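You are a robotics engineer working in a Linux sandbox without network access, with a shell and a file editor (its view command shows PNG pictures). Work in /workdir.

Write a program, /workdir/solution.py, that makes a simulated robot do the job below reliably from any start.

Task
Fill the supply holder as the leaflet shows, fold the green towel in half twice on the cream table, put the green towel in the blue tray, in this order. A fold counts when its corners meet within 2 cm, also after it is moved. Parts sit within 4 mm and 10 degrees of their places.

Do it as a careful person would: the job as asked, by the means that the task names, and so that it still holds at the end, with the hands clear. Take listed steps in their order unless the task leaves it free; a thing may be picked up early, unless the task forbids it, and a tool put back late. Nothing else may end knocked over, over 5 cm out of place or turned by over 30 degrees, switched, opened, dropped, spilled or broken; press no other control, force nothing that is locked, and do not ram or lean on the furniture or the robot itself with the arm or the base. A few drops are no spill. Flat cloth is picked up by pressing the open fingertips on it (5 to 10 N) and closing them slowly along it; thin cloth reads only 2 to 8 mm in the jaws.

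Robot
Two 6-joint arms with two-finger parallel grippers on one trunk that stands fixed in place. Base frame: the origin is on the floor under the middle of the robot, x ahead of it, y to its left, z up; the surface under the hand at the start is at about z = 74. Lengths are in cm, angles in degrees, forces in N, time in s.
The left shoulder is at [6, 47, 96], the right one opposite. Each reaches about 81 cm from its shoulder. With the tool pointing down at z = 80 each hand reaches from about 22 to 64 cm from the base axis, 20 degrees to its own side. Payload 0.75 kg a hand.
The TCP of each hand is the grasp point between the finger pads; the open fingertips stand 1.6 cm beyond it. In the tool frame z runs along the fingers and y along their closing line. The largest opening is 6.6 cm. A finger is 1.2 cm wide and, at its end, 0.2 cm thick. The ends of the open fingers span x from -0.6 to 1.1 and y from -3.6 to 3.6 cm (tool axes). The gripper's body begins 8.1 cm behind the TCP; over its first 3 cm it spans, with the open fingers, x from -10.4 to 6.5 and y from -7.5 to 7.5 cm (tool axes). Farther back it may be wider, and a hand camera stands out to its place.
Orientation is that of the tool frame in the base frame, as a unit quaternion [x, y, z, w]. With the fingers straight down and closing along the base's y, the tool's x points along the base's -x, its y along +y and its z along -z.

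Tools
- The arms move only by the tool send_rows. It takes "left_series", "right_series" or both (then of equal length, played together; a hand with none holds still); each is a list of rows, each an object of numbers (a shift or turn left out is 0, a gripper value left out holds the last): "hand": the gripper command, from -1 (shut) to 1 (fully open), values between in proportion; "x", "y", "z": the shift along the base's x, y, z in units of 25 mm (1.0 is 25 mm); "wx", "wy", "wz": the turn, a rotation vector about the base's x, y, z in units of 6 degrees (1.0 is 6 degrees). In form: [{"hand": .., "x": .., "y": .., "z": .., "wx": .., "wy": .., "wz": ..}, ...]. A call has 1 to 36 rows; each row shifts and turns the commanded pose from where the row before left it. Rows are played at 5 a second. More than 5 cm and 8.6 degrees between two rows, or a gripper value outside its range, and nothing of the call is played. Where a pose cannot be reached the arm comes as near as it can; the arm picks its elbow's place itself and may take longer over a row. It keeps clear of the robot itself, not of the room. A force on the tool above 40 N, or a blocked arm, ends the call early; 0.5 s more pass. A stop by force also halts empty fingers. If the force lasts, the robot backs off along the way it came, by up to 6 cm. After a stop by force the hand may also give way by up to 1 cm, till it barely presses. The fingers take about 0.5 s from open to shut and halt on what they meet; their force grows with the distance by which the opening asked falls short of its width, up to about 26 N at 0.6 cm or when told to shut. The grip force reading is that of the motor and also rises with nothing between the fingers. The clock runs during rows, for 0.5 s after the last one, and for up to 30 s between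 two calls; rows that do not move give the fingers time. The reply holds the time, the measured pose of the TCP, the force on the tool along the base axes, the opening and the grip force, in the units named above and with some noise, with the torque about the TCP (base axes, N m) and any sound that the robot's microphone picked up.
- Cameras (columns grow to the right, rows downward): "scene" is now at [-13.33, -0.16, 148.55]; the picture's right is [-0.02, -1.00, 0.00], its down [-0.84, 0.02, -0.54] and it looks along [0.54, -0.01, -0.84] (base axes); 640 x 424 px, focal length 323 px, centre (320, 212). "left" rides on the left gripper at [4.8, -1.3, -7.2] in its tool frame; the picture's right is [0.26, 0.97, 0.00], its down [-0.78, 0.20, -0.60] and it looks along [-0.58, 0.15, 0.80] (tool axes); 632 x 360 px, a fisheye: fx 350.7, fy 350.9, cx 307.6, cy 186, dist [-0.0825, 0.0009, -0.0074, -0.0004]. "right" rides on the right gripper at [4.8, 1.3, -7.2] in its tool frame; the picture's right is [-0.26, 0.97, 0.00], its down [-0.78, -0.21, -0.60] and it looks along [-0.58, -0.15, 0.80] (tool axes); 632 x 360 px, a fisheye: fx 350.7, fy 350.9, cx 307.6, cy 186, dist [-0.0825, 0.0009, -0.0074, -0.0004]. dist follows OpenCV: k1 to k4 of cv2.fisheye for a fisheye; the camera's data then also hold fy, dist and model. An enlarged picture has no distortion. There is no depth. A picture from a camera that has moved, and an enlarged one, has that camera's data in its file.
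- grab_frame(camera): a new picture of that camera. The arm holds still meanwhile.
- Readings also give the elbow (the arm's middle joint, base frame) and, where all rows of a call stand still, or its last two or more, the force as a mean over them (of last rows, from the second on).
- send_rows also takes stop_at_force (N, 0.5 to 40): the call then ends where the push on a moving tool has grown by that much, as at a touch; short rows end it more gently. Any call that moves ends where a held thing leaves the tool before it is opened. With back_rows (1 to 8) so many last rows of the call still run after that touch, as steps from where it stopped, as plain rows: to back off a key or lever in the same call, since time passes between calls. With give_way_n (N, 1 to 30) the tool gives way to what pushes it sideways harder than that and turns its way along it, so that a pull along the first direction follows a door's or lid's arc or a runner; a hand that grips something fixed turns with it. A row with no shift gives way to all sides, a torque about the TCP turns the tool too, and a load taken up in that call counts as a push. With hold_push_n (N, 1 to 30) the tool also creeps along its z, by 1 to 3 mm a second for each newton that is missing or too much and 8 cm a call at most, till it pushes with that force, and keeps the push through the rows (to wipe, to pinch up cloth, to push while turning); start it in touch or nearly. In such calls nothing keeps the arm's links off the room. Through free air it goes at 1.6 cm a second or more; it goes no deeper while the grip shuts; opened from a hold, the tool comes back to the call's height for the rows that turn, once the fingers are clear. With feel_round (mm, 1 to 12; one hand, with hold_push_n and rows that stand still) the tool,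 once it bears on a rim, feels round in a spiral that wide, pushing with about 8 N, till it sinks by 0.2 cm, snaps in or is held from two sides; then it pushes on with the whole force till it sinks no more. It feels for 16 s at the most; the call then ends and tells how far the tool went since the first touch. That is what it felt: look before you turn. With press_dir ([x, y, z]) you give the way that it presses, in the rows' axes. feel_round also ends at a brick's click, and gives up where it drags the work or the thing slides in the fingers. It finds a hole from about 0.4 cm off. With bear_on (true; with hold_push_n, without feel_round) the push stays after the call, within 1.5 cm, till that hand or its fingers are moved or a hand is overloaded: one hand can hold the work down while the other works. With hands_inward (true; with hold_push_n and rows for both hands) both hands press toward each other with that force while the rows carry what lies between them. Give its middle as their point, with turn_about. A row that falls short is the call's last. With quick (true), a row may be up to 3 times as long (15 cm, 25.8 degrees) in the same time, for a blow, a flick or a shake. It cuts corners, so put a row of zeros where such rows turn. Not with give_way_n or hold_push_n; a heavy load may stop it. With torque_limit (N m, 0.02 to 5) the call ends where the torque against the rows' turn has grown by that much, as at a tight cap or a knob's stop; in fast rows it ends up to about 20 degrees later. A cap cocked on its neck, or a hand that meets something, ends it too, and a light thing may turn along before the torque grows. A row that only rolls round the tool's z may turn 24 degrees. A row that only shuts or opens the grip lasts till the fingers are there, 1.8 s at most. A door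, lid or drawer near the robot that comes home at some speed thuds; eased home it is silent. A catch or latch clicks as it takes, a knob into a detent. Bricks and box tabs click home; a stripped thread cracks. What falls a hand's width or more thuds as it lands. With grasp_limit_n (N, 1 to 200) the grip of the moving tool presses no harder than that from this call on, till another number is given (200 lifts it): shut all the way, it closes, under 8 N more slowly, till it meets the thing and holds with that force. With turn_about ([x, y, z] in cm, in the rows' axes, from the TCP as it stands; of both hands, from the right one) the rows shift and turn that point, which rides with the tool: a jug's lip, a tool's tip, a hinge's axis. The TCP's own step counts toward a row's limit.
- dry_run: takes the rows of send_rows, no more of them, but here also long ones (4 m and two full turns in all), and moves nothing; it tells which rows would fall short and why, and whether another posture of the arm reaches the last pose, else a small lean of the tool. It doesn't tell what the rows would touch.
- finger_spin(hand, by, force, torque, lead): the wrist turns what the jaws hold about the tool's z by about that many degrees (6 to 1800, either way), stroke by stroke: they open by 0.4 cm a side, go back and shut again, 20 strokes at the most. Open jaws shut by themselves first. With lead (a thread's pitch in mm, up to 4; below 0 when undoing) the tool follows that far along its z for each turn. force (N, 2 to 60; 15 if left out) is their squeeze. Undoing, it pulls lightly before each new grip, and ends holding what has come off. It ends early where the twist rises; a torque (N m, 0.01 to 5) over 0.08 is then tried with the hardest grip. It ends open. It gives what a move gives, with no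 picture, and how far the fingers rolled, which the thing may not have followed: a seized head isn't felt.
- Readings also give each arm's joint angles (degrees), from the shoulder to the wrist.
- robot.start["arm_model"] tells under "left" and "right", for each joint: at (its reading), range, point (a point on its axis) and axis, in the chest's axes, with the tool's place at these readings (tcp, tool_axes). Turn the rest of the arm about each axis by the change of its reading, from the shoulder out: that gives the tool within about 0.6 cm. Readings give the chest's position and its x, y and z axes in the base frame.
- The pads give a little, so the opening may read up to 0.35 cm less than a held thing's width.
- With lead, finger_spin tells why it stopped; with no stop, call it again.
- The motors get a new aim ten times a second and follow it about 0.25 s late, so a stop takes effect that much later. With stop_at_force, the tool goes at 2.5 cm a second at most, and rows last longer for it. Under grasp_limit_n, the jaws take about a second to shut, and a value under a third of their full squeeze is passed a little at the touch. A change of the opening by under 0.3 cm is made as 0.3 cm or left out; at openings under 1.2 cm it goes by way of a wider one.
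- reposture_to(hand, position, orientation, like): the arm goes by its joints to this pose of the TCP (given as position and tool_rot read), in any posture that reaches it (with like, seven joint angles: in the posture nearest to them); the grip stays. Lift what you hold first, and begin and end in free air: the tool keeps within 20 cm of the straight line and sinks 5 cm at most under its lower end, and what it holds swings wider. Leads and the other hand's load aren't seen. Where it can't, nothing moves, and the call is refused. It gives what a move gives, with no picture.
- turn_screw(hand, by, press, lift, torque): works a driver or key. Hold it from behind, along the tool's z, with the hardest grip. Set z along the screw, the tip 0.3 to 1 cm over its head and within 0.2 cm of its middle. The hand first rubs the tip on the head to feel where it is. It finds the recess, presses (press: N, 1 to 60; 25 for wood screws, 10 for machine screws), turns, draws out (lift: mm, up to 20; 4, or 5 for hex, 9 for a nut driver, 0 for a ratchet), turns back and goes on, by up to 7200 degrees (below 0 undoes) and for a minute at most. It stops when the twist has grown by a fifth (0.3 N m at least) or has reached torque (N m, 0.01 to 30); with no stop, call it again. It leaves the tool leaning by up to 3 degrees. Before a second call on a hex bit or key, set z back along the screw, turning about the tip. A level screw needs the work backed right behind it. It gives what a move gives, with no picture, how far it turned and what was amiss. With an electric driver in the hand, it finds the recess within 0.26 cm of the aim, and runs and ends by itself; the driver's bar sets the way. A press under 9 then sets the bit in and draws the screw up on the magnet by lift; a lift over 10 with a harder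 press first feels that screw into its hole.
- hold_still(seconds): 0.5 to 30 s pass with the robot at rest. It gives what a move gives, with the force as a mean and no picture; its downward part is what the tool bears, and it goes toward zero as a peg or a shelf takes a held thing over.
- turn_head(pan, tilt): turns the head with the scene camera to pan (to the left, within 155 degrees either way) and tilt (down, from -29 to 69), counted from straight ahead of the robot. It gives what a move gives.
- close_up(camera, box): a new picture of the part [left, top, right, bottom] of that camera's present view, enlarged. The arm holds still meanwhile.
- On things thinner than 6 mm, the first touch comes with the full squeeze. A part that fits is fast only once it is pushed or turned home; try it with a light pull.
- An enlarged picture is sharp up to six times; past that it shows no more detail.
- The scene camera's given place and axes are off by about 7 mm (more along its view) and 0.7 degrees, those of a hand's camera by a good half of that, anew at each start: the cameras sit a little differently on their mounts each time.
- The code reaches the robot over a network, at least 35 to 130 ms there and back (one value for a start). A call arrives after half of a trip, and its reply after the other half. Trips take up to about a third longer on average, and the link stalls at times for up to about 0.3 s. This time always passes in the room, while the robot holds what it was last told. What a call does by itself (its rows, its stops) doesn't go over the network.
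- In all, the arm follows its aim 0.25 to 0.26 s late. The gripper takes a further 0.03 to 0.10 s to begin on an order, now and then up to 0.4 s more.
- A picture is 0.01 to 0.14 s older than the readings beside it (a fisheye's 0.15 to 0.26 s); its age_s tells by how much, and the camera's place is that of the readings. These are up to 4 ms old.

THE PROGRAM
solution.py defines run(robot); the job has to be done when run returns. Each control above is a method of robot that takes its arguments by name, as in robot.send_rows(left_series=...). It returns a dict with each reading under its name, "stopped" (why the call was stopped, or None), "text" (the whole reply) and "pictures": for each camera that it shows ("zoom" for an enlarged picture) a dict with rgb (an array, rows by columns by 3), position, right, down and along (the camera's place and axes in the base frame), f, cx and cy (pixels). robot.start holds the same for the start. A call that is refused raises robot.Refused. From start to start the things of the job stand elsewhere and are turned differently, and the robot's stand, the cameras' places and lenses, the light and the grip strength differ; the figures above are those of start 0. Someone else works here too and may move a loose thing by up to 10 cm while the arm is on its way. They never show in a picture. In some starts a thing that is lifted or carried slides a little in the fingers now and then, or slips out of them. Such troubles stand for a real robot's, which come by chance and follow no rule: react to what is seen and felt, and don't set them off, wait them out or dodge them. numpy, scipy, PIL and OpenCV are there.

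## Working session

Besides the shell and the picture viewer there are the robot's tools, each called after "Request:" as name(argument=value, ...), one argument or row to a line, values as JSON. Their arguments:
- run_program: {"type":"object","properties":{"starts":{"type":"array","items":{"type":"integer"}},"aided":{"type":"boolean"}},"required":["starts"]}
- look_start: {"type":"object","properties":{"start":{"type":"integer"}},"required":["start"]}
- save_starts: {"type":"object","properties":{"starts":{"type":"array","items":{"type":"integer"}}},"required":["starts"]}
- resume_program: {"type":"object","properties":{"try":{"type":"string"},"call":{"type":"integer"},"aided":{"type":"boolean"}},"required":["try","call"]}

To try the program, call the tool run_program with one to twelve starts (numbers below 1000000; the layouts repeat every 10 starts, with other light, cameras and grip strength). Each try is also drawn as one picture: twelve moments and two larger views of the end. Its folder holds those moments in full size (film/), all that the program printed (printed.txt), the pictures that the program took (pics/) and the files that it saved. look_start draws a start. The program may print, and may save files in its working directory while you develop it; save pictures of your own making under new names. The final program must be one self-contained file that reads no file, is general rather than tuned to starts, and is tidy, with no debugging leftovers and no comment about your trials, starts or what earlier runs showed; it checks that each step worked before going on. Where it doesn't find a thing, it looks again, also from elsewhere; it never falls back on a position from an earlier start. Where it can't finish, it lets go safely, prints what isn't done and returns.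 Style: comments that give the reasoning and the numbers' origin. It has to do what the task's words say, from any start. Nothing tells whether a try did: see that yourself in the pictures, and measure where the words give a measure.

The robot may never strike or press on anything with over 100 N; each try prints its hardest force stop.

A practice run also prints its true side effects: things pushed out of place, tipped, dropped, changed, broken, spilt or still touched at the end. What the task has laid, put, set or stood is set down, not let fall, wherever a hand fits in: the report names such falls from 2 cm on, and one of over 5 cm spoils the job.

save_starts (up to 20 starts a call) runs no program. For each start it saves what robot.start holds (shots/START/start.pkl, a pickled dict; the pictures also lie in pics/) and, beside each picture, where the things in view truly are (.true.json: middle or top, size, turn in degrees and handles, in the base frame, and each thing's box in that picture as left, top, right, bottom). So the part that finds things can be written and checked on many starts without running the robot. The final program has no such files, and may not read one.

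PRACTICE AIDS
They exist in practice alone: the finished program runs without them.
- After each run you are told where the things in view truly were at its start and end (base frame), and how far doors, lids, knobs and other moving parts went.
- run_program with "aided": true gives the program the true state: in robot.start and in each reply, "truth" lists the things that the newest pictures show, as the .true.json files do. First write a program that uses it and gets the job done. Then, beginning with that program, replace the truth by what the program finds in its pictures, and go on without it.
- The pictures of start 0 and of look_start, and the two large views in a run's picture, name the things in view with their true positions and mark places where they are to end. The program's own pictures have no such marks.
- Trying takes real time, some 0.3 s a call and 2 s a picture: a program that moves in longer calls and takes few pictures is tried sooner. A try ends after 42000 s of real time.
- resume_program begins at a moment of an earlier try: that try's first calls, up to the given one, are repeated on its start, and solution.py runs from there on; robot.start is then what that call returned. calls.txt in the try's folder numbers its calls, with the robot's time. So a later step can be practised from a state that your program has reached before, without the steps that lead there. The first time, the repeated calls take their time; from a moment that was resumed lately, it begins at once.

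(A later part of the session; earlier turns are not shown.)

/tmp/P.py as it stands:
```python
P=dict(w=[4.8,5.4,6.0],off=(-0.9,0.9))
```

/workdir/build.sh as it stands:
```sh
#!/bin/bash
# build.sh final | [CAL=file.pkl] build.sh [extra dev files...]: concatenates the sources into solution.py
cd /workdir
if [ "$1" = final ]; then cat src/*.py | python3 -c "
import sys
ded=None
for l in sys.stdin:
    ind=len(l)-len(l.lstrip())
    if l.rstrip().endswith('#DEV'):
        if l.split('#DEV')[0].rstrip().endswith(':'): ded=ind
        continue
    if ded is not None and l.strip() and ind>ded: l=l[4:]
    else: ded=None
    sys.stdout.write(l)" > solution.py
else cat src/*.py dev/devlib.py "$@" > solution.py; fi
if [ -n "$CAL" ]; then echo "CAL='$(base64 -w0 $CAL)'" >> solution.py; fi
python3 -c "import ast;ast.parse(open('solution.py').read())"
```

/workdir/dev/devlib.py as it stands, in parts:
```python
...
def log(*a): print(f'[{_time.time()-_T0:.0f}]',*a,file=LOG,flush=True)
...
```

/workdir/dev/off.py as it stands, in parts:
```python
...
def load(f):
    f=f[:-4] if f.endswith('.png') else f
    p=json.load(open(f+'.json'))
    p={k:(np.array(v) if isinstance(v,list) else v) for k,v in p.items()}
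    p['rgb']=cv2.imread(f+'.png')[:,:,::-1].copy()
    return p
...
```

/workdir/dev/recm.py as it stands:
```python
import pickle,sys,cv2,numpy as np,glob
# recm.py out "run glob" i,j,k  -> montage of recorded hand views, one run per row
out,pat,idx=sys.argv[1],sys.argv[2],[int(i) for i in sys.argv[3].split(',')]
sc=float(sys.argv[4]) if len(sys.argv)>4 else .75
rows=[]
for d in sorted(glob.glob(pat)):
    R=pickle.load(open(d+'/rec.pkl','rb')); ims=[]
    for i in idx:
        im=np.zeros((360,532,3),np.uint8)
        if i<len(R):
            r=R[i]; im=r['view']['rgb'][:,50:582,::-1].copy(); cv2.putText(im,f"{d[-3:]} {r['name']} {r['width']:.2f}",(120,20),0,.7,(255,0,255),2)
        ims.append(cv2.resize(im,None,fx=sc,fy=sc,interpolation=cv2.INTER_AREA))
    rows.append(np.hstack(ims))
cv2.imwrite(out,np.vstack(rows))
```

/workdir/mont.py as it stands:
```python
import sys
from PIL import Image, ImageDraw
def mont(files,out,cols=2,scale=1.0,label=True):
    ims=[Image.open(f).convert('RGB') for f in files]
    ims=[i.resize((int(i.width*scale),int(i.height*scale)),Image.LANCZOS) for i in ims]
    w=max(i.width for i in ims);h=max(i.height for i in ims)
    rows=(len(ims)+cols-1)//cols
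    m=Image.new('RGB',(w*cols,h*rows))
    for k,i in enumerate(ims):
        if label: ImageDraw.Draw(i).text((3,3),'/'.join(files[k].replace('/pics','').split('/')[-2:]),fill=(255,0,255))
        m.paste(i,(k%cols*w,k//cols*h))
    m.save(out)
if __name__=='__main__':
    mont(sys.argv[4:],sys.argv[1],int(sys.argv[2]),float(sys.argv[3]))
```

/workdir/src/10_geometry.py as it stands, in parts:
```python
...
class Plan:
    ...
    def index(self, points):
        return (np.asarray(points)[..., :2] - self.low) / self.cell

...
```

```bash
cd /workdir; for d in runs/076_*; do echo $d; grep -h "VAR\|before ironing\|IRON up\|dragged\|SEEN folded twice\|SNAP END" $d/log.txt | uniq -f1 | sed -E 's/^\[[0-9]+\] //; s/SEEN ([a-z ]+)\[[^]]*\] \[[^]]*\]/\1/; s/, /,/g' | cut -c1-130; done
```

```text
runs/076_start235
VAR {'iron': 13.3}
before ironing  [33.6,22.3,74.1]+[[-0.5,-40.1,0.1],[0.4,-41.4,0.0],[0.1,-1.4,0.0]] max 41.4 top 75.8
IRON up [33.5,22.3,74.1]+[[-0.3,-40.0,0.1],[0.7,-41.3,0.0],[0.2,-1.4,0.0]] max 41.3 top 75.8
IRON up [33.4,22.3,74.1]+[[0.1,-40.1,0.1],[0.8,-41.3,0.0],[0.2,-1.4,0.0]] max 41.3 top 75.5
IRON up [33.6,22.3,74.1]+[[0.2,-40.0,0.1],[0.7,-41.3,0.0],[0.1,-1.5,0.0]] max 41.3 top 75.3
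dragged 0 [32.0,-0.4,74.3]+[[2.9,-32.1,17.4],[4.8,-32.1,15.2],[0.7,-0.9,-0.2]] max 36.6 top 93.0
folded twice  [32.7,-1.0,74.3]+[[-0.1,-1.0,0.2],[-0.1,-1.4,1.0],[0.6,-1.0,-0.2]] max 1.7 top 76.3
folded twice  [32.7,-1.0,74.3]+[[-0.1,-1.0,0.2],[-0.1,-1.4,1.0],[0.6,-1.0,-0.2]] max 1.7 top 76.3
SNAP END 10 [37.2,-40.7,74.5]+[[0.1,0.0,0.3],[0.1,0.2,0.6],[1.5,0.6,0.0]] max 1.6 top 76.8 0.0 [ 25.38 -49.82 107.21]
runs/076_start303
VAR {'iron': 12.6}
before ironing  [33.3,22.1,74.1]+[[0.3,-40.1,0.1],[1.0,-41.5,0.0],[0.2,-1.5,0.0]] max 41.5 top 75.7
IRON up [33.4,22.1,74.1]+[[0.3,-40.0,0.1],[1.0,-41.4,0.0],[0.2,-1.6,0.0]] max 41.4 top 75.6
IRON up [33.6,22.0,74.1]+[[0.1,-40.0,0.1],[0.8,-41.4,0.0],[0.2,-1.6,0.0]] max 41.4 top 75.2
IRON up [33.7,22.0,74.1]+[[0.1,-40.0,0.1],[0.6,-41.3,0.0],[0.1,-1.6,0.0]] max 41.3 top 75.3
dragged 0 [31.7,0.4,74.1]+[[3.1,-32.0,17.9],[5.0,-32.0,15.9],[0.3,-1.4,0.0]] max 36.8 top 93.3
folded twice  [32.2,-0.4,74.3]+[[-0.3,-0.6,0.2],[-0.1,-1.2,1.1],[0.2,-1.4,-0.2]] max 1.6 top 76.1
folded twice  [32.2,-0.4,74.3]+[[-0.3,-0.6,0.2],[-0.1,-1.2,1.1],[0.2,-1.4,-0.2]] max 1.6 top 76.1
SNAP END 10 [36.6,-39.5,74.5]+[[0.3,-0.3,0.1],[0.1,0.4,1.0],[1.6,0.4,0.0]] max 1.8 top 76.7 0.0 [ 25.24 -49.78 106.98]
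runs/076_start307
VAR {'iron': 13.3}
before ironing  [38.3,22.5,74.2]+[[-0.3,-39.9,0.1],[-0.1,-41.2,-0.1],[0.2,-1.2,-0.1]] max 41.2 top 75.9
IRON up [38.3,22.5,74.2]+[[-0.3,-40.0,0.1],[-0.2,-41.2,-0.1],[0.2,-1.3,-0.1]] max 41.2 top 75.3
IRON up [38.0,22.5,74.2]+[[-0.4,-40.0,0.1],[-0.3,-41.2,-0.1],[0.2,-1.3,-0.1]] max 41.2 top 75.1
IRON up [37.8,22.6,74.2]+[[-0.2,-40.0,0.1],[-0.1,-41.3,-0.1],[0.2,-1.3,-0.1]] max 41.3 top 75.3
dragged 0 [35.8,0.8,74.2]+[[3.3,-32.8,17.0],[4.6,-33.7,15.1],[0.3,-1.1,-0.1]] max 37.2 top 92.8
folded twice  [36.6,0.5,74.2]+[[0.2,-1.0,0.2],[0.0,-1.4,0.7],[0.4,-1.2,-0.1]] max 1.6 top 76.5
folded twice  [36.6,0.5,74.2]+[[0.2,-1.0,0.2],[0.0,-1.4,0.7],[0.4,-1.2,-0.1]] max 1.6 top 76.5
SNAP END 10 [47.2,-40.7,74.5]+[[0.3,-0.1,0.4],[0.2,0.1,0.6],[1.5,0.6,0.0]] max 1.6 top 76.8 0.0 [ 25.52 -49.95 107.8 ]
runs/076_start310
VAR {'iron': 13.3}
before ironing  [33.1,22.4,74.1]+[[-0.6,-40.0,0.1],[0.3,-41.4,0.0],[0.2,-1.3,0.0]] max 41.4 top 75.8
IRON up [33.0,22.5,74.1]+[[-0.4,-40.0,0.1],[0.4,-41.4,0.0],[0.1,-1.4,0.0]] max 41.4 top 75.6
IRON up [32.7,22.5,74.1]+[[0.1,-40.1,0.1],[0.7,-41.4,0.0],[0.2,-1.4,0.0]] max 41.4 top 75.4
IRON up [32.5,22.6,74.1]+[[0.2,-40.1,0.1],[0.8,-41.5,0.0],[0.2,-1.5,0.0]] max 41.5 top 75.3
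dragged 0 [30.1,0.0,74.3]+[[3.8,-31.7,17.7],[5.5,-31.7,15.4],[1.2,-0.5,-0.2]] max 36.5 top 93.1
folded twice  [30.7,-0.8,74.3]+[[0.0,-0.8,0.2],[0.1,-1.2,1.0],[1.2,-0.6,-0.2]] max 1.7 top 76.2
folded twice  [30.7,-0.8,74.3]+[[0.0,-0.8,0.2],[0.1,-1.2,1.0],[1.2,-0.6,-0.2]] max 1.7 top 76.2
SNAP END 10 [36.8,-40.2,74.5]+[[0.2,-0.2,0.1],[0.1,0.2,1.0],[1.6,1.4,0.0]] max 2.2 top 76.5 0.0 [ 25.27 -49.56 107.14]
runs/076_start311
VAR {'iron': 12.6}
before ironing  [34.3,22.3,74.1]+[[0.0,-40.0,0.0],[1.5,-41.5,0.0],[0.2,-1.4,0.0]] max 41.5 top 75.8
IRON up [34.4,22.4,74.1]+[[-0.1,-40.1,0.0],[1.2,-41.6,0.0],[0.2,-1.5,0.0]] max 41.6 top 75.8
IRON up [34.0,22.4,74.1]+[[0.6,-40.2,0.1],[1.4,-41.6,0.0],[0.2,-1.5,0.0]] max 41.6 top 76.0
IRON up [34.2,22.3,74.1]+[[0.7,-40.0,0.1],[1.5,-41.4,0.0],[0.2,-1.6,0.0]] max 41.4 top 76.0
dragged 0 [32.9,1.3,74.1]+[[1.8,-30.3,18.9],[4.7,-32.3,15.3],[0.3,-1.4,0.0]] max 36.0 top 93.0
folded twice  [32.8,0.0,74.2]+[[0.3,0.0,0.2],[0.9,-0.4,1.4],[0.4,-1.4,-0.1]] max 1.9 top 76.1
folded twice  [32.8,0.0,74.2]+[[0.3,0.0,0.2],[0.9,-0.4,1.4],[0.4,-1.4,-0.1]] max 1.9 top 76.1
SNAP END 10 [32.6,-39.2,74.5]+[[-1.2,0.0,3.1],[-1.0,0.8,3.3],[15.4,-2.5,0.1]] max 17.1 top 79.0 0.0 [ 25.33 -49.95 107.07]
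runs/076_start313
VAR {'iron': 13.3}
before ironing  [33.0,22.6,74.2]+[[-0.5,-40.1,0.0],[-0.1,-41.3,-0.1],[0.6,-1.3,-0.1]] max 41.3 top 75.8
IRON up [32.9,22.6,74.2]+[[0.0,-40.1,0.0],[0.3,-41.3,-0.1],[0.5,-1.3,-0.1]] max 41.3 top 75.5
IRON up [33.0,22.6,74.2]+[[-0.2,-40.1,0.0],[0.1,-41.3,-0.1],[0.4,-1.4,-0.1]] max 41.3 top 75.4
IRON up [33.0,22.6,74.2]+[[0.0,-40.1,0.0],[0.2,-41.3,-0.1],[0.4,-1.4,-0.1]] max 41.3 top 75.4
dragged 0 [30.5,0.4,74.3]+[[3.2,-31.4,17.9],[4.3,-32.0,15.2],[0.7,-1.0,-0.2]] max 36.3 top 92.8
folded twice  [30.7,-0.6,74.3]+[[-0.1,-0.7,0.2],[0.0,-0.9,1.1],[0.8,-1.0,-0.2]] max 1.5 top 76.5
folded twice  [30.7,-0.6,74.3]+[[-0.1,-0.7,0.2],[0.0,-0.9,1.1],[0.8,-1.0,-0.2]] max 1.5 top 76.5
SNAP END 10 [34.6,-40.0,74.5]+[[0.5,-0.5,0.2],[0.8,-0.3,0.4],[1.3,0.2,0.0]] max 1.3 top 76.9 0.0 [ 25.4  -49.78 107.36]
runs/076_start314
VAR {'iron': 12.6}
before ironing  [32.7,22.3,74.1]+[[0.0,-40.0,0.0],[2.9,-42.2,0.1],[-0.2,-2.3,0.0]] max 42.3 top 76.0
IRON up [32.5,22.3,74.1]+[[0.6,-40.1,0.0],[2.7,-42.3,0.0],[-0.1,-2.4,0.0]] max 42.4 top 75.8
IRON up [32.8,22.1,74.1]+[[0.7,-40.1,0.0],[2.6,-42.1,0.1],[-0.1,-2.3,0.0]] max 42.2 top 76.2
IRON up [32.6,22.2,74.1]+[[0.9,-40.2,0.0],[2.9,-42.2,0.1],[-0.1,-2.4,0.0]] max 42.3 top 76.2
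dragged 0 [31.9,1.6,74.1]+[[3.4,-32.0,17.3],[4.8,-31.1,15.2],[0.1,-2.2,0.0]] max 36.5 top 92.9
folded twice  [32.9,1.5,74.1]+[[-0.4,-2.0,0.3],[1.1,-1.9,1.3],[0.0,-2.3,0.0]] max 2.6 top 76.3
folded twice  [32.9,1.5,74.1]+[[-0.4,-2.0,0.3],[1.1,-1.9,1.3],[0.0,-2.3,0.0]] max 2.6 top 76.3
SNAP END 10 [36.0,-39.6,74.5]+[[1.4,-1.0,0.5],[0.5,0.5,1.1],[14.8,-0.9,0.1]] max 14.8 top 78.1 0.0 [ 25.5  -49.98 107.07]
runs/076_start319
VAR {'iron': 13.3}
before ironing  [34.3,22.7,74.2]+[[-1.5,-40.1,0.0],[-1.1,-41.4,-0.1],[0.5,-1.5,-0.1]] max 41.4 top 75.8
IRON up [34.0,22.7,74.1]+[[-1.1,-40.0,0.1],[-0.6,-41.3,0.0],[0.4,-1.5,0.0]] max 41.3 top 75.4
IRON up [33.7,22.8,74.1]+[[-0.7,-40.2,0.1],[-0.3,-41.4,0.0],[0.4,-1.6,0.0]] max 41.4 top 75.1
IRON up [33.5,22.8,74.1]+[[-0.3,-40.2,0.1],[0.1,-41.4,0.0],[0.4,-1.6,0.0]] max 41.4 top 75.4
dragged 0 [31.1,-0.2,74.3]+[[3.4,-31.9,17.5],[4.9,-32.3,15.1],[0.7,-1.0,-0.2]] max 36.5 top 93.0
folded twice  [31.7,-0.8,74.3]+[[-0.8,-1.1,0.2],[-0.6,-1.3,1.0],[0.8,-1.0,-0.2]] max 1.9 top 76.3
folded twice  [31.7,-0.8,74.3]+[[-0.8,-1.1,0.2],[-0.6,-1.3,1.0],[0.8,-1.0,-0.2]] max 1.9 top 76.3
SNAP END 10 [37.7,-40.7,74.5]+[[0.4,-0.8,0.1],[0.2,-0.5,0.3],[2.9,3.0,0.0]] max 4.5 top 76.6 0.0 [ 25.42 -49.56 107.12]
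```

```bash
cd /workdir; for s in 311 314 310; do echo == $s; sed -n '/SEEN flat/,/before ironing/p' runs/076_start$s/log.txt | grep -v "new towel" | cut -c1-260; done; for s in 311 314; do echo == 075 $s; sed -n '/SEEN flat/,/folded once/p' runs/075_start$s/log.txt | grep  "level\|shut\|PINCH\|carried" | cut -c1-260; done; python3 mont.py /tmp/h.jpg 3 0.9 runs/076_start311/k002.jpg runs/076_start314/k002.jpg runs/076_start310/k002.jpg
```

```text
== 311
[91] SEEN flat [28.55 40.3 ] [ 33.8  19.8  35.9 -20.5  63.5 -19.9  61.1  20. ] [35.0, 20.6, 74.1]+[[2.2, -40.0, 0.0], [29.9, -39.6, 0.0], [27.7, 0.5, 0.0]] max 49.6 top 74.2
[107] mount right 1 None
[116] mount right 2 [-0.07  0.06  0.34]
[124] sight right 0.98 [-0.32 -1.73  0.49 -1.64 -0.46  0.12]
[144] sight right 0.98 [ 0.03 -0.08 -0.03 -0.02 -0.08 -0.08]
[161] sight right 0.98 [ 0.01 -0.18  0.04 -0.08 -0.16  0.04]
[184] sight left 0.98 [-0.16 -0.24 -0.27 -0.02  0.44 -0.18]
[193] sight right 0.97 [ 0.44 -0.61  0.02  0.21 -0.42 -0.1 ]
[247]   level [(array([48.3 , 16.4 , 74.22]), array([ -0.62,  -0.65, -86.53]), [-7.7, 4.0, 15.1], [0.15, -0.12, 0.05]), (array([ 50.21, -16.78,  74.2 ]), array([ 0.09, -0.29, 93.07]), [-8.1, -6.0, 16.0], [-0.1, 0.14, 0.04])]
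[393]   shut [(array([48.76, 16.26, 74.24]), 0.27, array([ -0.34,  -1.15, -86.37])), (array([ 50.44, -16.46,  74.19]), 0.37, array([ 0.22, -1.06, 93.23]))]
[396] PINCH [ 3.3 -1.4  3.1 -1.6]
[492]   carried [(array([-0.75,  0.15, -0.99]), 0.26), (array([-0.55, -0.15, -1.04]), 0.2)] None
[518]   carried [(array([-0.18, -0.12, -0.19]), 0.26), (array([ 0.01,  0.17, -0.09]), 0.2)] None
[569] SEEN before ironing [15.11 39.99] [ 33.2  21.6  32.8 -18.6  47.3 -19.8  47.5  20.1] [34.3, 22.3, 74.1]+[[0.0, -40.0, 0.0], [1.5, -41.5, 0.0], [0.2, -1.4, 0.0]] max 41.5 top 75.8
== 314
[77] SEEN flat [28.86 40.39] [ 32.3  17.1  34.7 -23.   62.7 -22.4  60.2  17.4] [31.8, 18.6, 74.1]+[[3.0, -40.0, 0.0], [30.7, -39.0, 0.0], [27.7, 1.0, 0.0]] max 49.6 top 74.2
[94] mount right 1 None
[102] mount right 2 [-0.45 -0.05 -0.47]
[111] sight right 0.99 [-1.62 -1.72 -5.14 -0.11 -1.55  0.08]
[125] sight right 0.98 [ 0.01  0.06 -0.12  0.09 -0.07 -0.02]
[138] sight right 0.99 [-0.08  0.01 -0.25  0.09 -0.09  0.12]
[157] sight left 0.98 [-0.03 -0.13  0.35  0.61 -0.    0.24]
[165] sight right 0.97 [-0.37  0.61 -0.05  0.49 -0.26  0.15]
[225]   level [(array([46.76, 14.06, 74.37]), array([  0.18,  -0.88, -86.27]), [-2.7, 3.1, 16.1], [0.12, 0.15, -0.02]), (array([ 49.21, -19.21,  74.47]), array([ 0.62, -0.77, 93.78]), [-5.2, -4.3, 16.0], [-0.2, 0.25, 0.09])]
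[283]   closing stopped in row 10 (left hand): the held thing left the tool; [0.56, 0.27]
[323]   shut [(array([47.58, 13.27, 74.4 ]), 0.23, array([  0.32,  -3.15, -86.18])), (array([ 50.12, -18.35,  74.49]), 0.23, array([-0.06, -3.12, 94.02]))]
[325] PINCH [ 3.6 -1.   4.2 -3.1]
[411]   carried [(array([ 0.19, -0.31, -0.35]), 0.22), (array([-0.18, -0.2 , -1.02]), 0.23)] None
[431]   carried [(array([-0.17, -0.05, -0.21]), 0.23), (array([-0.18,  0.12, -0.17]), 0.23)] None
[479] SEEN before ironing [15.05 39.71] [ 33.2  20.8  32.6 -19.2  47.5 -19.9  46.9  18.8] [32.7, 22.3, 74.1]+[[0.0, -40.0, 0.0], [2.9, -42.2, 0.1], [-0.2, -2.3, 0.0]] max 42.3 top 76.0
== 310
[79] SEEN flat [28.6  40.42] [ 26.3  21.5  29.7 -18.7  57.4 -17.1  53.6  22.7] [26.1, 21.8, 74.1]+[[3.4, -40.0, 0.0], [31.1, -38.7, 0.0], [27.7, 1.3, 0.0]] max 49.6 top 74.2
[97] mount right 1 None
[104] mount right 2 [ 0.21 -0.03  0.17]
[112] sight right 0.99 [ 1.8   1.3  -1.3  -0.22 -0.17  0.34]
[128] sight right 0.98 [ 0.06 -0.02  0.01  0.01 -0.03 -0.09]
[142] sight right 0.99 [ 0.14  0.    0.   -0.05 -0.19  0.03]
[164] sight left 0.97 [-0.43 -0.34 -0.15  0.57  0.07 -0.07]
[172] sight right 0.97 [ 0.38  0.12  0.02  0.3  -0.35 -0.09]
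[234]   level [(array([40.73, 18.59, 74.25]), array([ -0.36,  -0.22, -85.09]), [-5.6, 4.8, 16.4], [0.18, -0.26, 0.03]), (array([ 43.87, -14.42,  74.31]), array([ 0.31, -0.03, 94.92]), [-4.7, -5.6, 17.2], [-0.07, 0.04, -0.03])]
[376]   shut [(array([41.05, 18.3 , 74.23]), 0.38, array([ -0.63,  -1.09, -84.93])), (array([ 43.96, -14.03,  74.3 ]), 0.29, array([ 0.69, -0.56, 95.09]))]
[377] PINCH [ 3.1 -1.7  3.  -1.8]
[461]   carried [(array([-0.71,  0.27, -0.7 ]), 0.22), (array([-0.61, -0.34, -0.92]), 0.26)] None
[484]   carried [(array([ 0.01, -0.17, -0.2 ]), 0.22), (array([-0.12,  0.15, -0.12]), 0.26)] None
[530] SEEN before ironing [15.53 39.64] [ 33.5  22.3  33.6 -19.2  47.4 -19.1  47.7  20.4] [33.1, 22.4, 74.1]+[[-0.6, -40.0, 0.1], [0.3, -41.4, 0.0], [0.2, -1.3, 0.0]] max 41.4 top 75.8
== 075 311
[167]   level [(array([48.02, 16.6 , 74.22]), array([ -0.38,  -0.38, -86.62]), [-7.4, 4.2, 14.9], [0.14, -0.09, -0.04]), (array([ 49.83, -16.78,  74.23]), array([ 0.49, -0.69, 93.08]), [-5.1, -3.9, 15.6], [-0.12, 0.18, -0.02])]
[253]   shut [(array([48.5 , 16.43, 74.21]), 0.27, array([ -0.11,  -1.14, -86.37])), (array([ 50.03, -16.46,  74.22]), 0.27, array([ 0.49, -1.08, 93.23]))]
[255] PINCH [ 3.2 -1.6  2.8 -1.9]
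[311]   carried [(array([-0.52,  0.07, -0.78]), 0.26), (array([-0.18, -0.07, -0.72]), 0.24)] None
[325]   carried [(array([-0.14, -0.12, -0.22]), 0.26), (array([-0.05,  0.14, -0.09]), 0.24)] None
== 075 314
[171]   level [(array([46.56, 14.11, 74.4 ]), array([  0.28,  -0.52, -86.26]), [-3.8, 3.2, 16.0], [0.21, 0.01, 0.0]), (array([ 49.07, -19.15,  74.46]), array([-0.18, -0.3 , 93.6 ]), [-5.6, -5.5, 15.7], [-0.21, 0.39, 0.08])]
[232]   shut [(array([47.34, 13.33, 74.43]), 0.23, array([ -0.07,  -3.05, -86.01])), (array([ 49.8 , -18.24,  74.49]), 0.22, array([-0.05, -2.74, 93.7 ]))]
[234] PINCH [ 3.3 -1.9  3.8 -1.3]
[299]   carried [(array([ 0.2 , -0.31, -0.37]), 0.22), (array([-0.17, -0.16, -1.  ]), 0.22)] None
[315]   carried [(array([-0.11, -0.  , -0.09]), 0.22), (array([-0.2 ,  0.03, -0.21]), 0.22)] None
```

View /tmp/h.jpg

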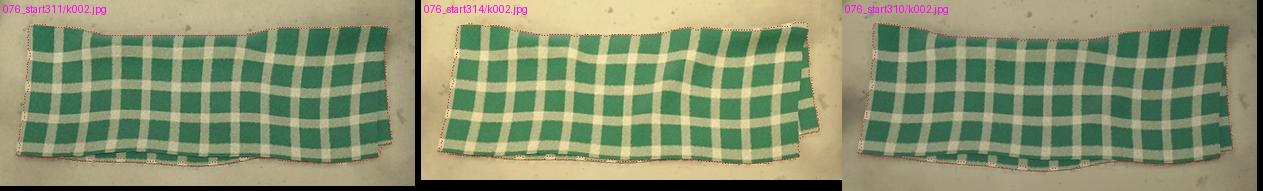

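```bash
cd /workdir; cat dev/exp33.py | cut -c1-260; ls runs/061_*; cat runs/061_*/log.txt | cut -c1-200 | tail -22; cat dev/mk.sh; cat runs/076_start303/calls.txt | sed -n '108,135p' | cut -c1-110
```

```text
def sweep2(F,edge,inward,axes,opening,shove,gap,thick=.5):
    arm=F.rig.right; across=np.cross(inward,UP)
    tilts=np.minimum(np.degrees(np.arctan2(thick,np.linspace(opening,0,12))),8)
    point,axes=edge+inward*(opening/2-gap),rot(across*tilts[0])@axes
    arm.go(tips(point,5.5,axes),speed=17,opening=opening)
    F.touch_down({arm:(point,axes)},opening); shot(arm,'down')
    turns=np.diff(tilts)[:,None]*across
    shifts=(opening/22+shove/3*(np.arange(11)<3))[:,None]*inward
    F.close([arm],opening,0,np.hstack([turns,shifts+np.cross(np.radians(turns),UP*TIP)])); shot(arm,'shut')
def side_transfer(F,tray,P):
    rig=F.rig; arm=rig.right
    pack=F.find(TOWEL_SIZE/2,'folded twice'); ahead,left=pack.axes.T[:2]; way,side=tray.axes.T[:2]; d=P.get('d',7)
    edge=pack.edge(pack.corners[0]-d*left,-ahead); yaw=heading(ahead)-90
    arm.go(tips(edge+3*ahead-8*left,16,tool(-45)),speed=17)
    sweep2(F,edge,ahead,tool(yaw),P.get('w',6.5),P.get('shove',0.5),P.get('gap',.7))
    start=tipof(arm)
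    def pose(y,z,lean): return arm.reachable(tray.pos+(d-10.2)*way+y*side,z,rot(way*lean)@tool(heading(way)))
    lay=[pose(*p) for p in P.get('lay',[(7.5,17,10),(7,11.5,20),(3,8,30),(-1,4.5,35),(-3.8,2.5,15),(-4,1.7,3)])]
    F.carry({arm:[tips(start,6,tool(yaw)),tips(start+4*ahead,17.5,tool(yaw))]}); snap(rig,'hang',tipof(arm)-8*UP)
    F.carry({arm:[tips((start+lay[0][0])/2,18,tool(-45))]+lay[:2]}); snap(rig,'touch',tray.pos)
    F.carry({arm:lay[2:-2]}); F.carry({arm:lay[-2:]},speed=8); snap(rig,'laid',tray.pos)
    arm.send([{"hand":hand_value(w),**row(np.r_[0,0,0,side*P.get('during',1)/8])} for w in np.linspace(1.3,6,8)]+[{}]*2)
    tcp,axes=arm.pose(); arm.go((tcp+7*UP,axes),(tcp+18*UP,axes),speed=15); rig.park(); snap(rig,'END',tray.pos); log(P)
def run(robot):
    rig,c=loadcal(robot); F=Folder(rig,c['edge'])
    side_transfer(F,look_for(rig,find_tray,'tray').levelled(),P)
calls.txt
film
film.png
k001.jpg
k002.jpg
k003.jpg
k004.jpg
k005.jpg
k006.jpg
k007.jpg
log.txt
pics
printed.txt
solution.py
[1212] SEEN folded twice [15.  20.3] [ 31.8   0.8  31.8 -20.   46.8 -18.8  45.9   0.4] [31.5, 0.8, 74.2]+[[-0.1, -1.1, 0.3], [0.5, -0.9, 0.8], [0.2, -1.4, -0.1]] max 1.4 top 76.2
[1256]   level [(array([-0.03, -0.01,  0.34]), array([0.32, 1.43, 0.41]), [-4.3, -7.3, 18.1], [0.01, 0.33, 0.13])]
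[1258] SHOT down 2 6.47 [33.72 -6.21 74.34] [31.5, 0.8, 74.2]+[[-0.1, -1.1, 0.3], [0.5, -0.9, 0.8], [0.2, -1.4, -0.1]] max 1.4 top 76.2
[1298]   shut [(array([36.53, -4.98, 74.49]), 1.23, array([  6.44,  -4.1 , -88.44]))]
[1301] SHOT shut 3 1.23 [36.53 -4.98 74.49] [34.0, 1.3, 76.3]+[[-0.3, -1.2, -0.5], [-0.2, -1.1, 0.7], [-0.1, -2.4, -1.3]] max 2.7 top 78.6
[1330]   carried [(array([ 1.22, -0.69, -1.54]), 0.84)] None
[1334] SNAP hang 4 [39.9, 0.7, 91.5]+[[-0.3, -1.1, 0.2], [1.7, -0.3, 2.3], [-0.1, -2.2, -1.4]] max 4.5 top 94.2 0.84 [41.72 -5.71 89.96]
[1398]   carried [(array([-0.18, -0.08,  0.83]), 0.73)] None
[1401] SNAP touch 5 [36.0, -29.6, 87.3]+[[0.7, 0.2, 0.1], [-0.1, 0.6, 2.0], [1.9, 0.9, -1.4]] max 4.0 top 90.4 0.73 [ 41.87 -26.29  86.34]
[1424]   carried [(array([ 0.1 ,  0.07, -0.02]), 0.73)] None
[1454]   carried [(array([ 0.13, -0.18,  0.13]), 0.73)] None
[1456] SNAP laid 6 [36.2, -40.3, 76.8]+[[0.9, 0.0, 0.9], [-0.4, 1.3, 1.9], [1.9, 0.4, -1.6]] max 4.3 top 80.1 0.73 [ 42.26 -37.39  75.83]
[1511] SNAP END 7 [35.5, -40.6, 74.5]+[[1.0, -0.5, 0.0], [0.4, -0.3, 0.3], [2.3, 0.4, 0.0]] max 2.3 top 78.4 5.98 [ 25.13 -49.95 106.93]
[1511] {'d': 7}
#!/bin/bash
# mk.sh cal exp 'python overriding P'
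cd /workdir; echo "$3" > /tmp/P.py; CAL=$1 ./build.sh $2 /tmp/P.py
108 144.8 s grab_frame
109 146.6 s send_rows
110 148.7 s send_rows
111 148.8 s close_up
112 151.2 s send_rows
113 152.8 s send_rows
114 154.6 s send_rows
115 154.7 s grab_frame
116 156.0 s send_rows
117 156.1 s grab_frame
118 159.9 s send_rows
119 160.0 s close_up
120 160.2 s close_up
121 160.5 s close_up
122 160.6 s close_up
123 164.6 s send_rows
124 165.7 s hold_still
125 165.8 s grab_frame
126 165.9 s close_up
127 167.2 s send_rows
128 168.3 s hold_still
129 168.5 s grab_frame
130 168.6 s close_up
131 172.9 s send_rows
132 173.1 s close_up
133 173.2 s close_up
134 176.4 s send_rows
135 176.5 s close_up
```

```bash
cd /workdir; d=$(ls -d runs/061_*); python3 mont.py /tmp/h.jpg 3 0.8 $d/k002.jpg $d/k003.jpg $d/k004.jpg $d/k005.jpg $d/k006.jpg $d/k007.jpg; python3 dev/recm.py /tmp/g.jpg "runs/076_start3[01][139]" 5,6,7,8 0.7
```

```text
(no output)
```

View /tmp/h.jpg

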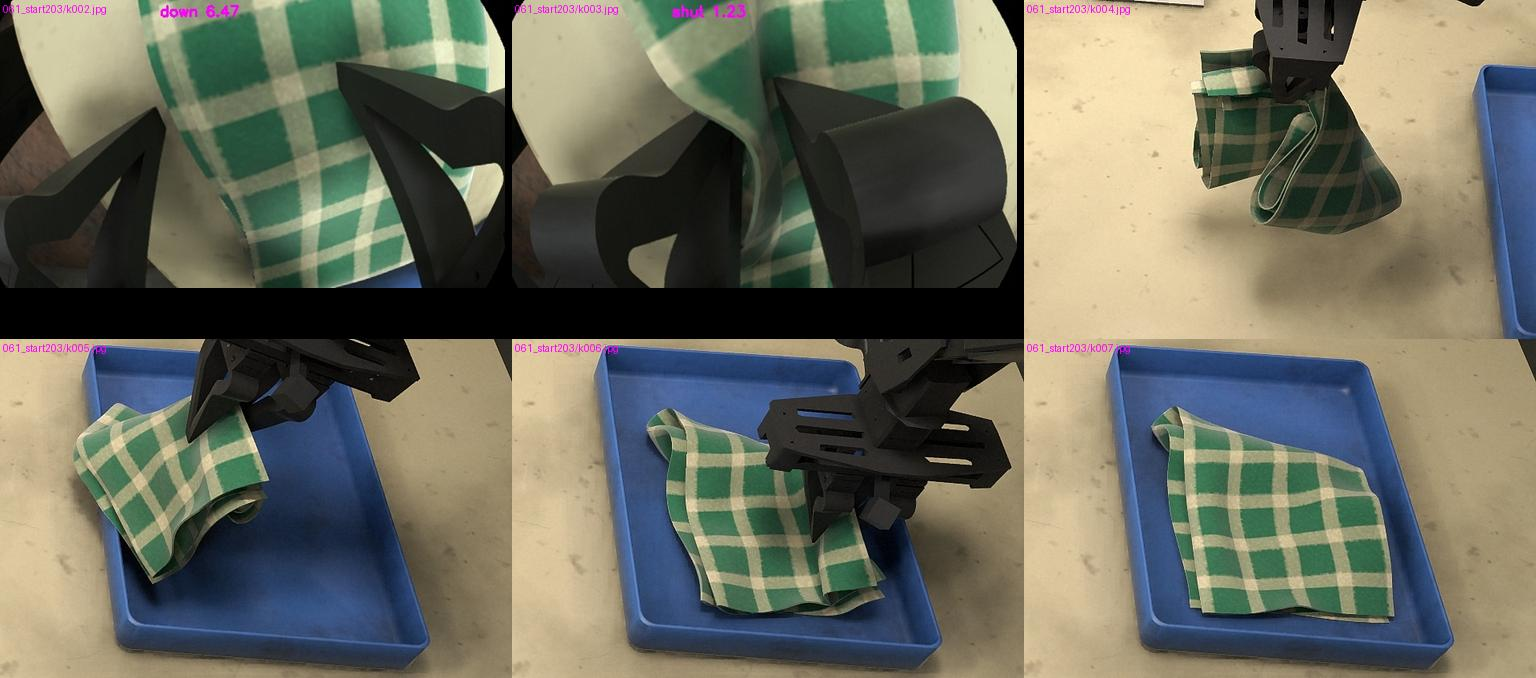

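View /tmp/g.jpg

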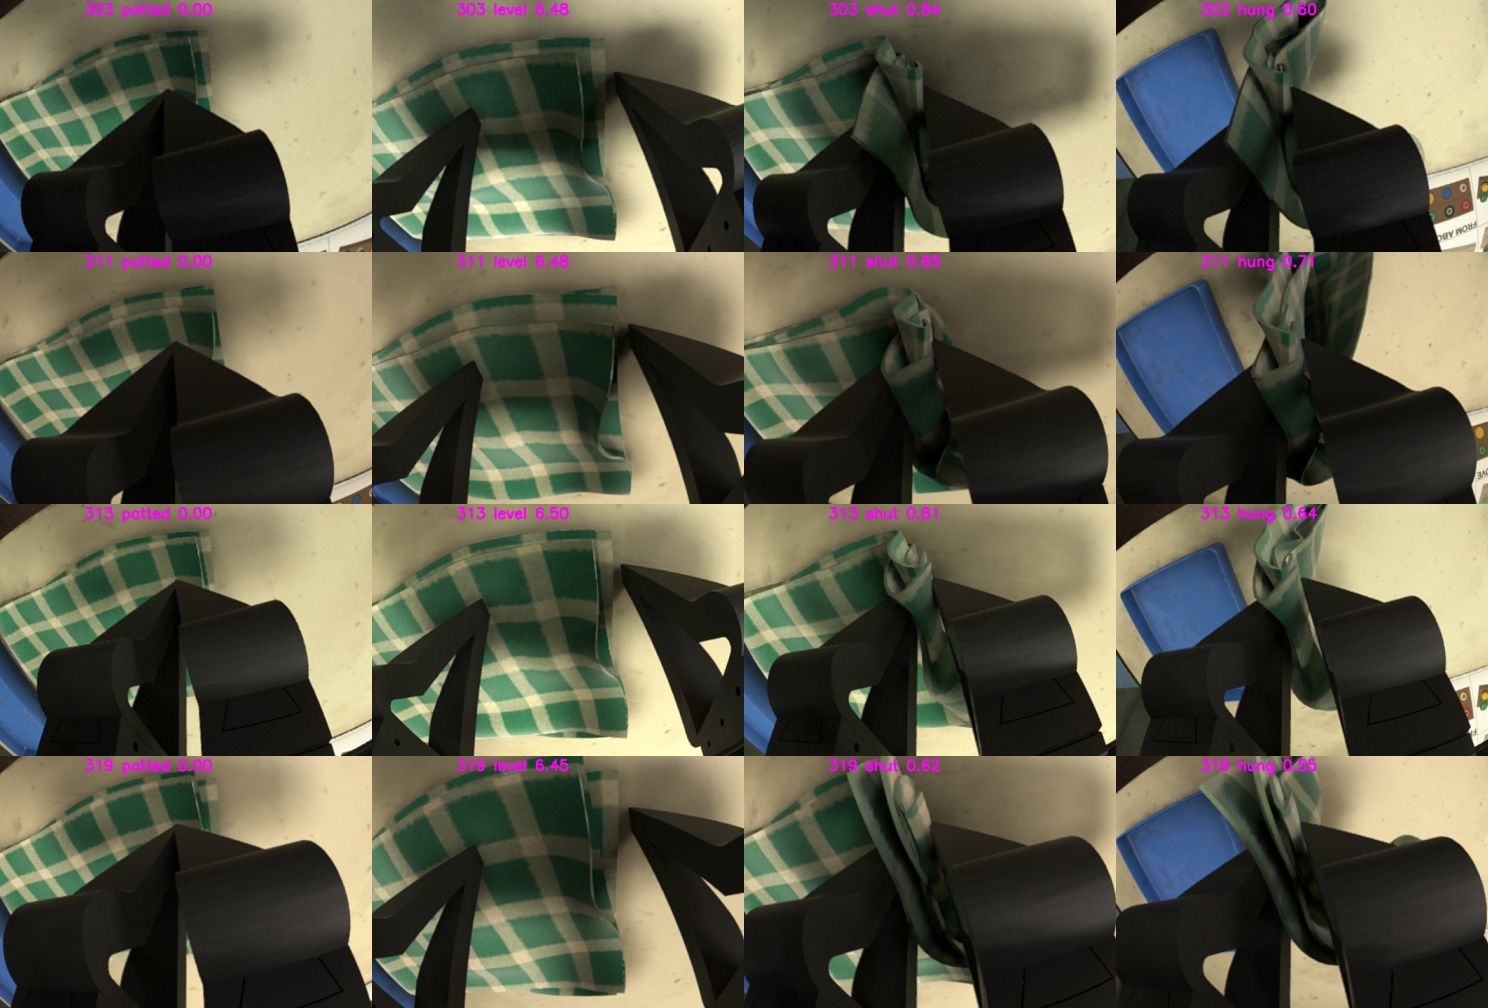

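```bash
cd /workdir; cat > dev/t_pl.py <<'E'
import pickle,numpy as np,glob,sys,re
np.set_printoptions(precision=2,suppress=True,linewidth=220,sign=' ',floatmode='fixed')
rows=[]
for n in sys.argv[1:]:
  for d in sorted(glob.glob(f'runs/{n}_*')):
    R={}
    for r in pickle.load(open(d+'/rec.pkl','rb')): R.setdefault(r['name'],r)
    L=open(d+'/log.txt').read().split('\n'); g=lambda p:next((l for l in L if p in l),'')
    nums=lambda l:np.array(re.findall(r'-?\d+\.?\d*(?:e-?\d+)?',l[l.index(']')+1:]),float)
    tip=lambda r:r['view']['tcp']+1.6*r['view']['tool'][:,2]
    c0=nums(g('dragged'))[1:3]; tn=nums(g('  turn')); turn,end=tn[0],tn[1:3]; seen=nums(g('  seen'))[:2]
    p,o=R['pinned'],R['opened']; sw=nums(g('SW end')); f=np.array(eval(re.search(r'\+(\[\[.*\]\])',g('SEEN folded twice')).group(1)))
    short=p['P']['short']
    # all relative to the tail's end as seen (my frame) or to C0 after the drag (truth)
    row=[short,turn,(end-c0)[1],(seen-c0)[1],(tip(p)-end)[1]+short,p['corners'][0,1]-c0[1],(tip(o)-tip(p))[1]-3.2,o['corners'][0,1]-p['corners'][0,1],sw[2],(p['corners'][1]-p['corners'][0])[1],f[0,1]+short,f[1,1]+short]
    rows.append(row); print(d[5:8],d[-3:],np.array(row),'| x',np.array([(tip(p)-end)[0],p['corners'][0,0]-c0[0],(tip(o)-tip(p))[0],o['corners'][0,0]-p['corners'][0,0],f[0,0],f[1,0],f[2,0]]))
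print('short turn end-c0 seen-c0 tipErr tailFollow innerMove C0move pin C1pinned C1+short C2+short')
A=np.array(rows); A=A[(A[:,-2]<4.3)&(A[:,-2]>2.2)]; print(A.mean(0)); print(A.std(0)); print(np.corrcoef(A.T)[-2])
E
python3 dev/t_pl.py 074 075 076
```

```text
Traceback (most recent call last):
  File "/workdir/dev/t_pl.py", line 15, in <module>
    row=[short,turn,(end-c0)[1],(seen-c0)[1],(tip(p)-end)[1]+short,p['corners'][0,1]-c0[1],(tip(o)-tip(p))[1]-3.2,o['corners'][0,1]-p['corners'][0,1],sw[2],(p['corners'][1]-p['corners'][0])[1],f[0,1]+short,f[1,1]+short]
                                              ~~~~~~^~~~
ValueError: operands could not be broadcast together with shapes (3,) (2,) 
```

```bash
cd /workdir; sed -i 's/(tip(p)-end)/(tip(p)[:2]-end)/g' dev/t_pl.py; python3 dev/t_pl.py 074 075 076
```

```text
074 300 [ 4.20  0.00 -0.20  0.10  0.30 -0.40 -1.05 -1.00  5.76 -2.30  3.70  3.30] | x [-0.11 -0.20  0.54  0.50 -0.30  0.20  0.50]
074 301 [ 4.20 -1.00 -1.52 -1.00  0.22 -0.40 -0.96 -0.70  6.25 -2.50  3.30  3.10] | x [-0.09 -0.10  0.53  0.50 -0.30  0.10  0.30]
074 302 [ 4.20 -2.00  0.09  0.50  0.54 -0.10 -1.02 -0.80  6.25 -2.60  3.30  2.90] | x [-0.25  0.10  0.69  0.70 -0.60 -0.40  0.20]
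074 303 [ 4.20  1.10 -0.68 -0.30  0.04 -0.20 -0.90 -0.80  5.61 -2.90  2.70  2.70] | x [-0.26  0.10  0.46  0.50 -0.50 -0.10  0.50]
074 304 [ 4.20  0.00 -2.20 -1.80  0.29 -0.50 -1.09 -0.80  6.18 -2.50  3.40  3.20] | x [-0.14  0.00  0.61  0.60 -0.40  0.10  0.60]
074 305 [ 4.20 -3.10 -1.05 -0.50  0.28 -0.30 -1.00 -0.80  6.03 -2.50  3.70  3.30] | x [-0.28  0.00  0.73  0.50 -0.10  0.40  0.10]
074 306 [ 4.20 -2.00 -0.91 -0.40  0.11 -0.30 -0.97 -0.80  5.92 -2.50  3.40  3.10] | x [-0.20  0.00  0.55  0.30  0.10  0.50  0.30]
074 307 [ 4.20 -6.20 -1.06 -0.40  0.32  0.40 -0.87 -0.20  5.62 -3.30  3.00  3.00] | x [-0.41  0.30  0.84  0.60  0.00  0.10  0.10]
075 310 [ 3.75 -2.00 -0.99 -0.40  0.27 -0.20 -1.06 -0.90  5.81 -1.80  3.75  3.35] | x [-0.14 -0.10  0.60  0.40  0.50  1.00  0.30]
075 311 [ 3.75  3.20 -1.25 -1.10  0.11  0.00 -1.06 -0.40  6.07 -2.20  3.75  2.95] | x [ 0.49 -0.10  0.18  0.30 -0.10  0.10  1.20]
075 313 [ 3.75  7.30 -0.61 -0.60 -0.18  0.30 -0.91 -0.70  6.16 -2.80  3.35  2.65] | x [ 0.75 -0.50  0.09  0.50  0.00  1.50  1.50]
075 314 [ 3.75  0.00 -2.10 -1.60  0.18 -0.10 -0.99 -0.80  5.98 -2.60  3.15  2.95] | x [-0.19  0.10  0.66  0.70 -0.10  1.10  0.30]
075 315 [ 3.75  1.10  0.02  0.40  0.03  0.10 -1.03 -0.80  5.92 -2.70  2.65  2.45] | x [ 0.14  0.10  0.37  0.50 -0.10  0.40  0.40]
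075 317 [ 3.75 -3.10  0.70  1.10 -0.02  0.00 -0.83 -0.50  5.76 -1.70  2.95  2.65] | x [-0.32  0.10  0.78  0.60  0.50  0.40  0.10]
075 318 [ 3.75  1.10  0.02  0.40  0.15 -0.30 -1.14 -1.00  6.20 -2.20  3.45  3.25] | x [ 0.14  0.00  0.46  0.40  0.20  0.60  0.50]
075 319 [ 3.75  7.30 -0.20 -0.30  0.03  0.10 -0.92 -0.70  6.16 -3.80  4.95  2.95] | x [ 0.54 -0.10  0.15  0.60  2.20  2.50  1.10]
076 235 [ 3.90  2.10 -0.18  0.20  0.08  0.10 -0.99 -0.80  5.90 -2.50  2.90  2.50] | x [ 0.07  0.20  0.48  0.50 -0.10 -0.10  0.60]
076 303 [ 3.90  0.00 -0.70 -0.40 -0.01 -0.10 -0.99 -0.90  5.43 -2.40  3.30  2.70] | x [-0.12  0.10  0.45  0.40 -0.30 -0.10  0.20]
076 307 [ 3.90 -3.10 -1.15 -0.40  0.08  0.20 -0.76 -0.60  5.77 -2.50  2.90  2.50] | x [-0.26  0.20  0.86  0.60  0.20  0.00  0.40]
076 310 [ 3.90  4.20 -0.75 -0.50  0.11 -0.10 -1.07 -0.90  6.21 -2.60  3.10  2.70] | x [ 0.29  0.00  0.34  0.60  0.00  0.10  1.20]
076 311 [ 3.90  0.00 -1.50 -1.00  0.19 -0.60 -0.94 -0.80  5.78 -1.70  3.90  3.50] | x [ 0.06 -0.50  0.58  0.50  0.30  0.90  0.40]
076 313 [ 3.90  2.10 -0.97 -0.60 -0.01 -0.40 -1.01 -0.80  6.09 -2.30  3.20  3.00] | x [ 0.03 -0.30  0.45  0.50 -0.10  0.00  0.80]
076 314 [ 3.90  0.00 -2.20 -1.70  0.05  0.50 -0.79 -0.60  5.89 -3.00  1.90  2.00] | x [-0.16  0.30  0.74  0.80 -0.40  1.10  0.00]
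076 319 [ 3.90  2.10 -0.47 -0.20 -0.02  0.00 -0.90 -0.80  6.02 -3.20  2.80  2.60] | x [-0.11  0.00  0.43  0.60 -0.80 -0.60  0.80]
short turn end-c0 seen-c0 tipErr tailFollow innerMove C0move pin C1pinned C1+short C2+short
[ 3.96  0.08 -0.79 -0.39  0.14 -0.13 -0.98 -0.75  5.94 -2.47  3.26  2.93]
[ 0.19  2.85  0.69  0.66  0.15  0.25  0.09  0.18  0.22  0.40  0.35  0.30]
[ 0.07 -0.02 -0.32 -0.34  0.40 -0.55 -0.46 -0.19  0.16  0.57  1.00  0.84]
```

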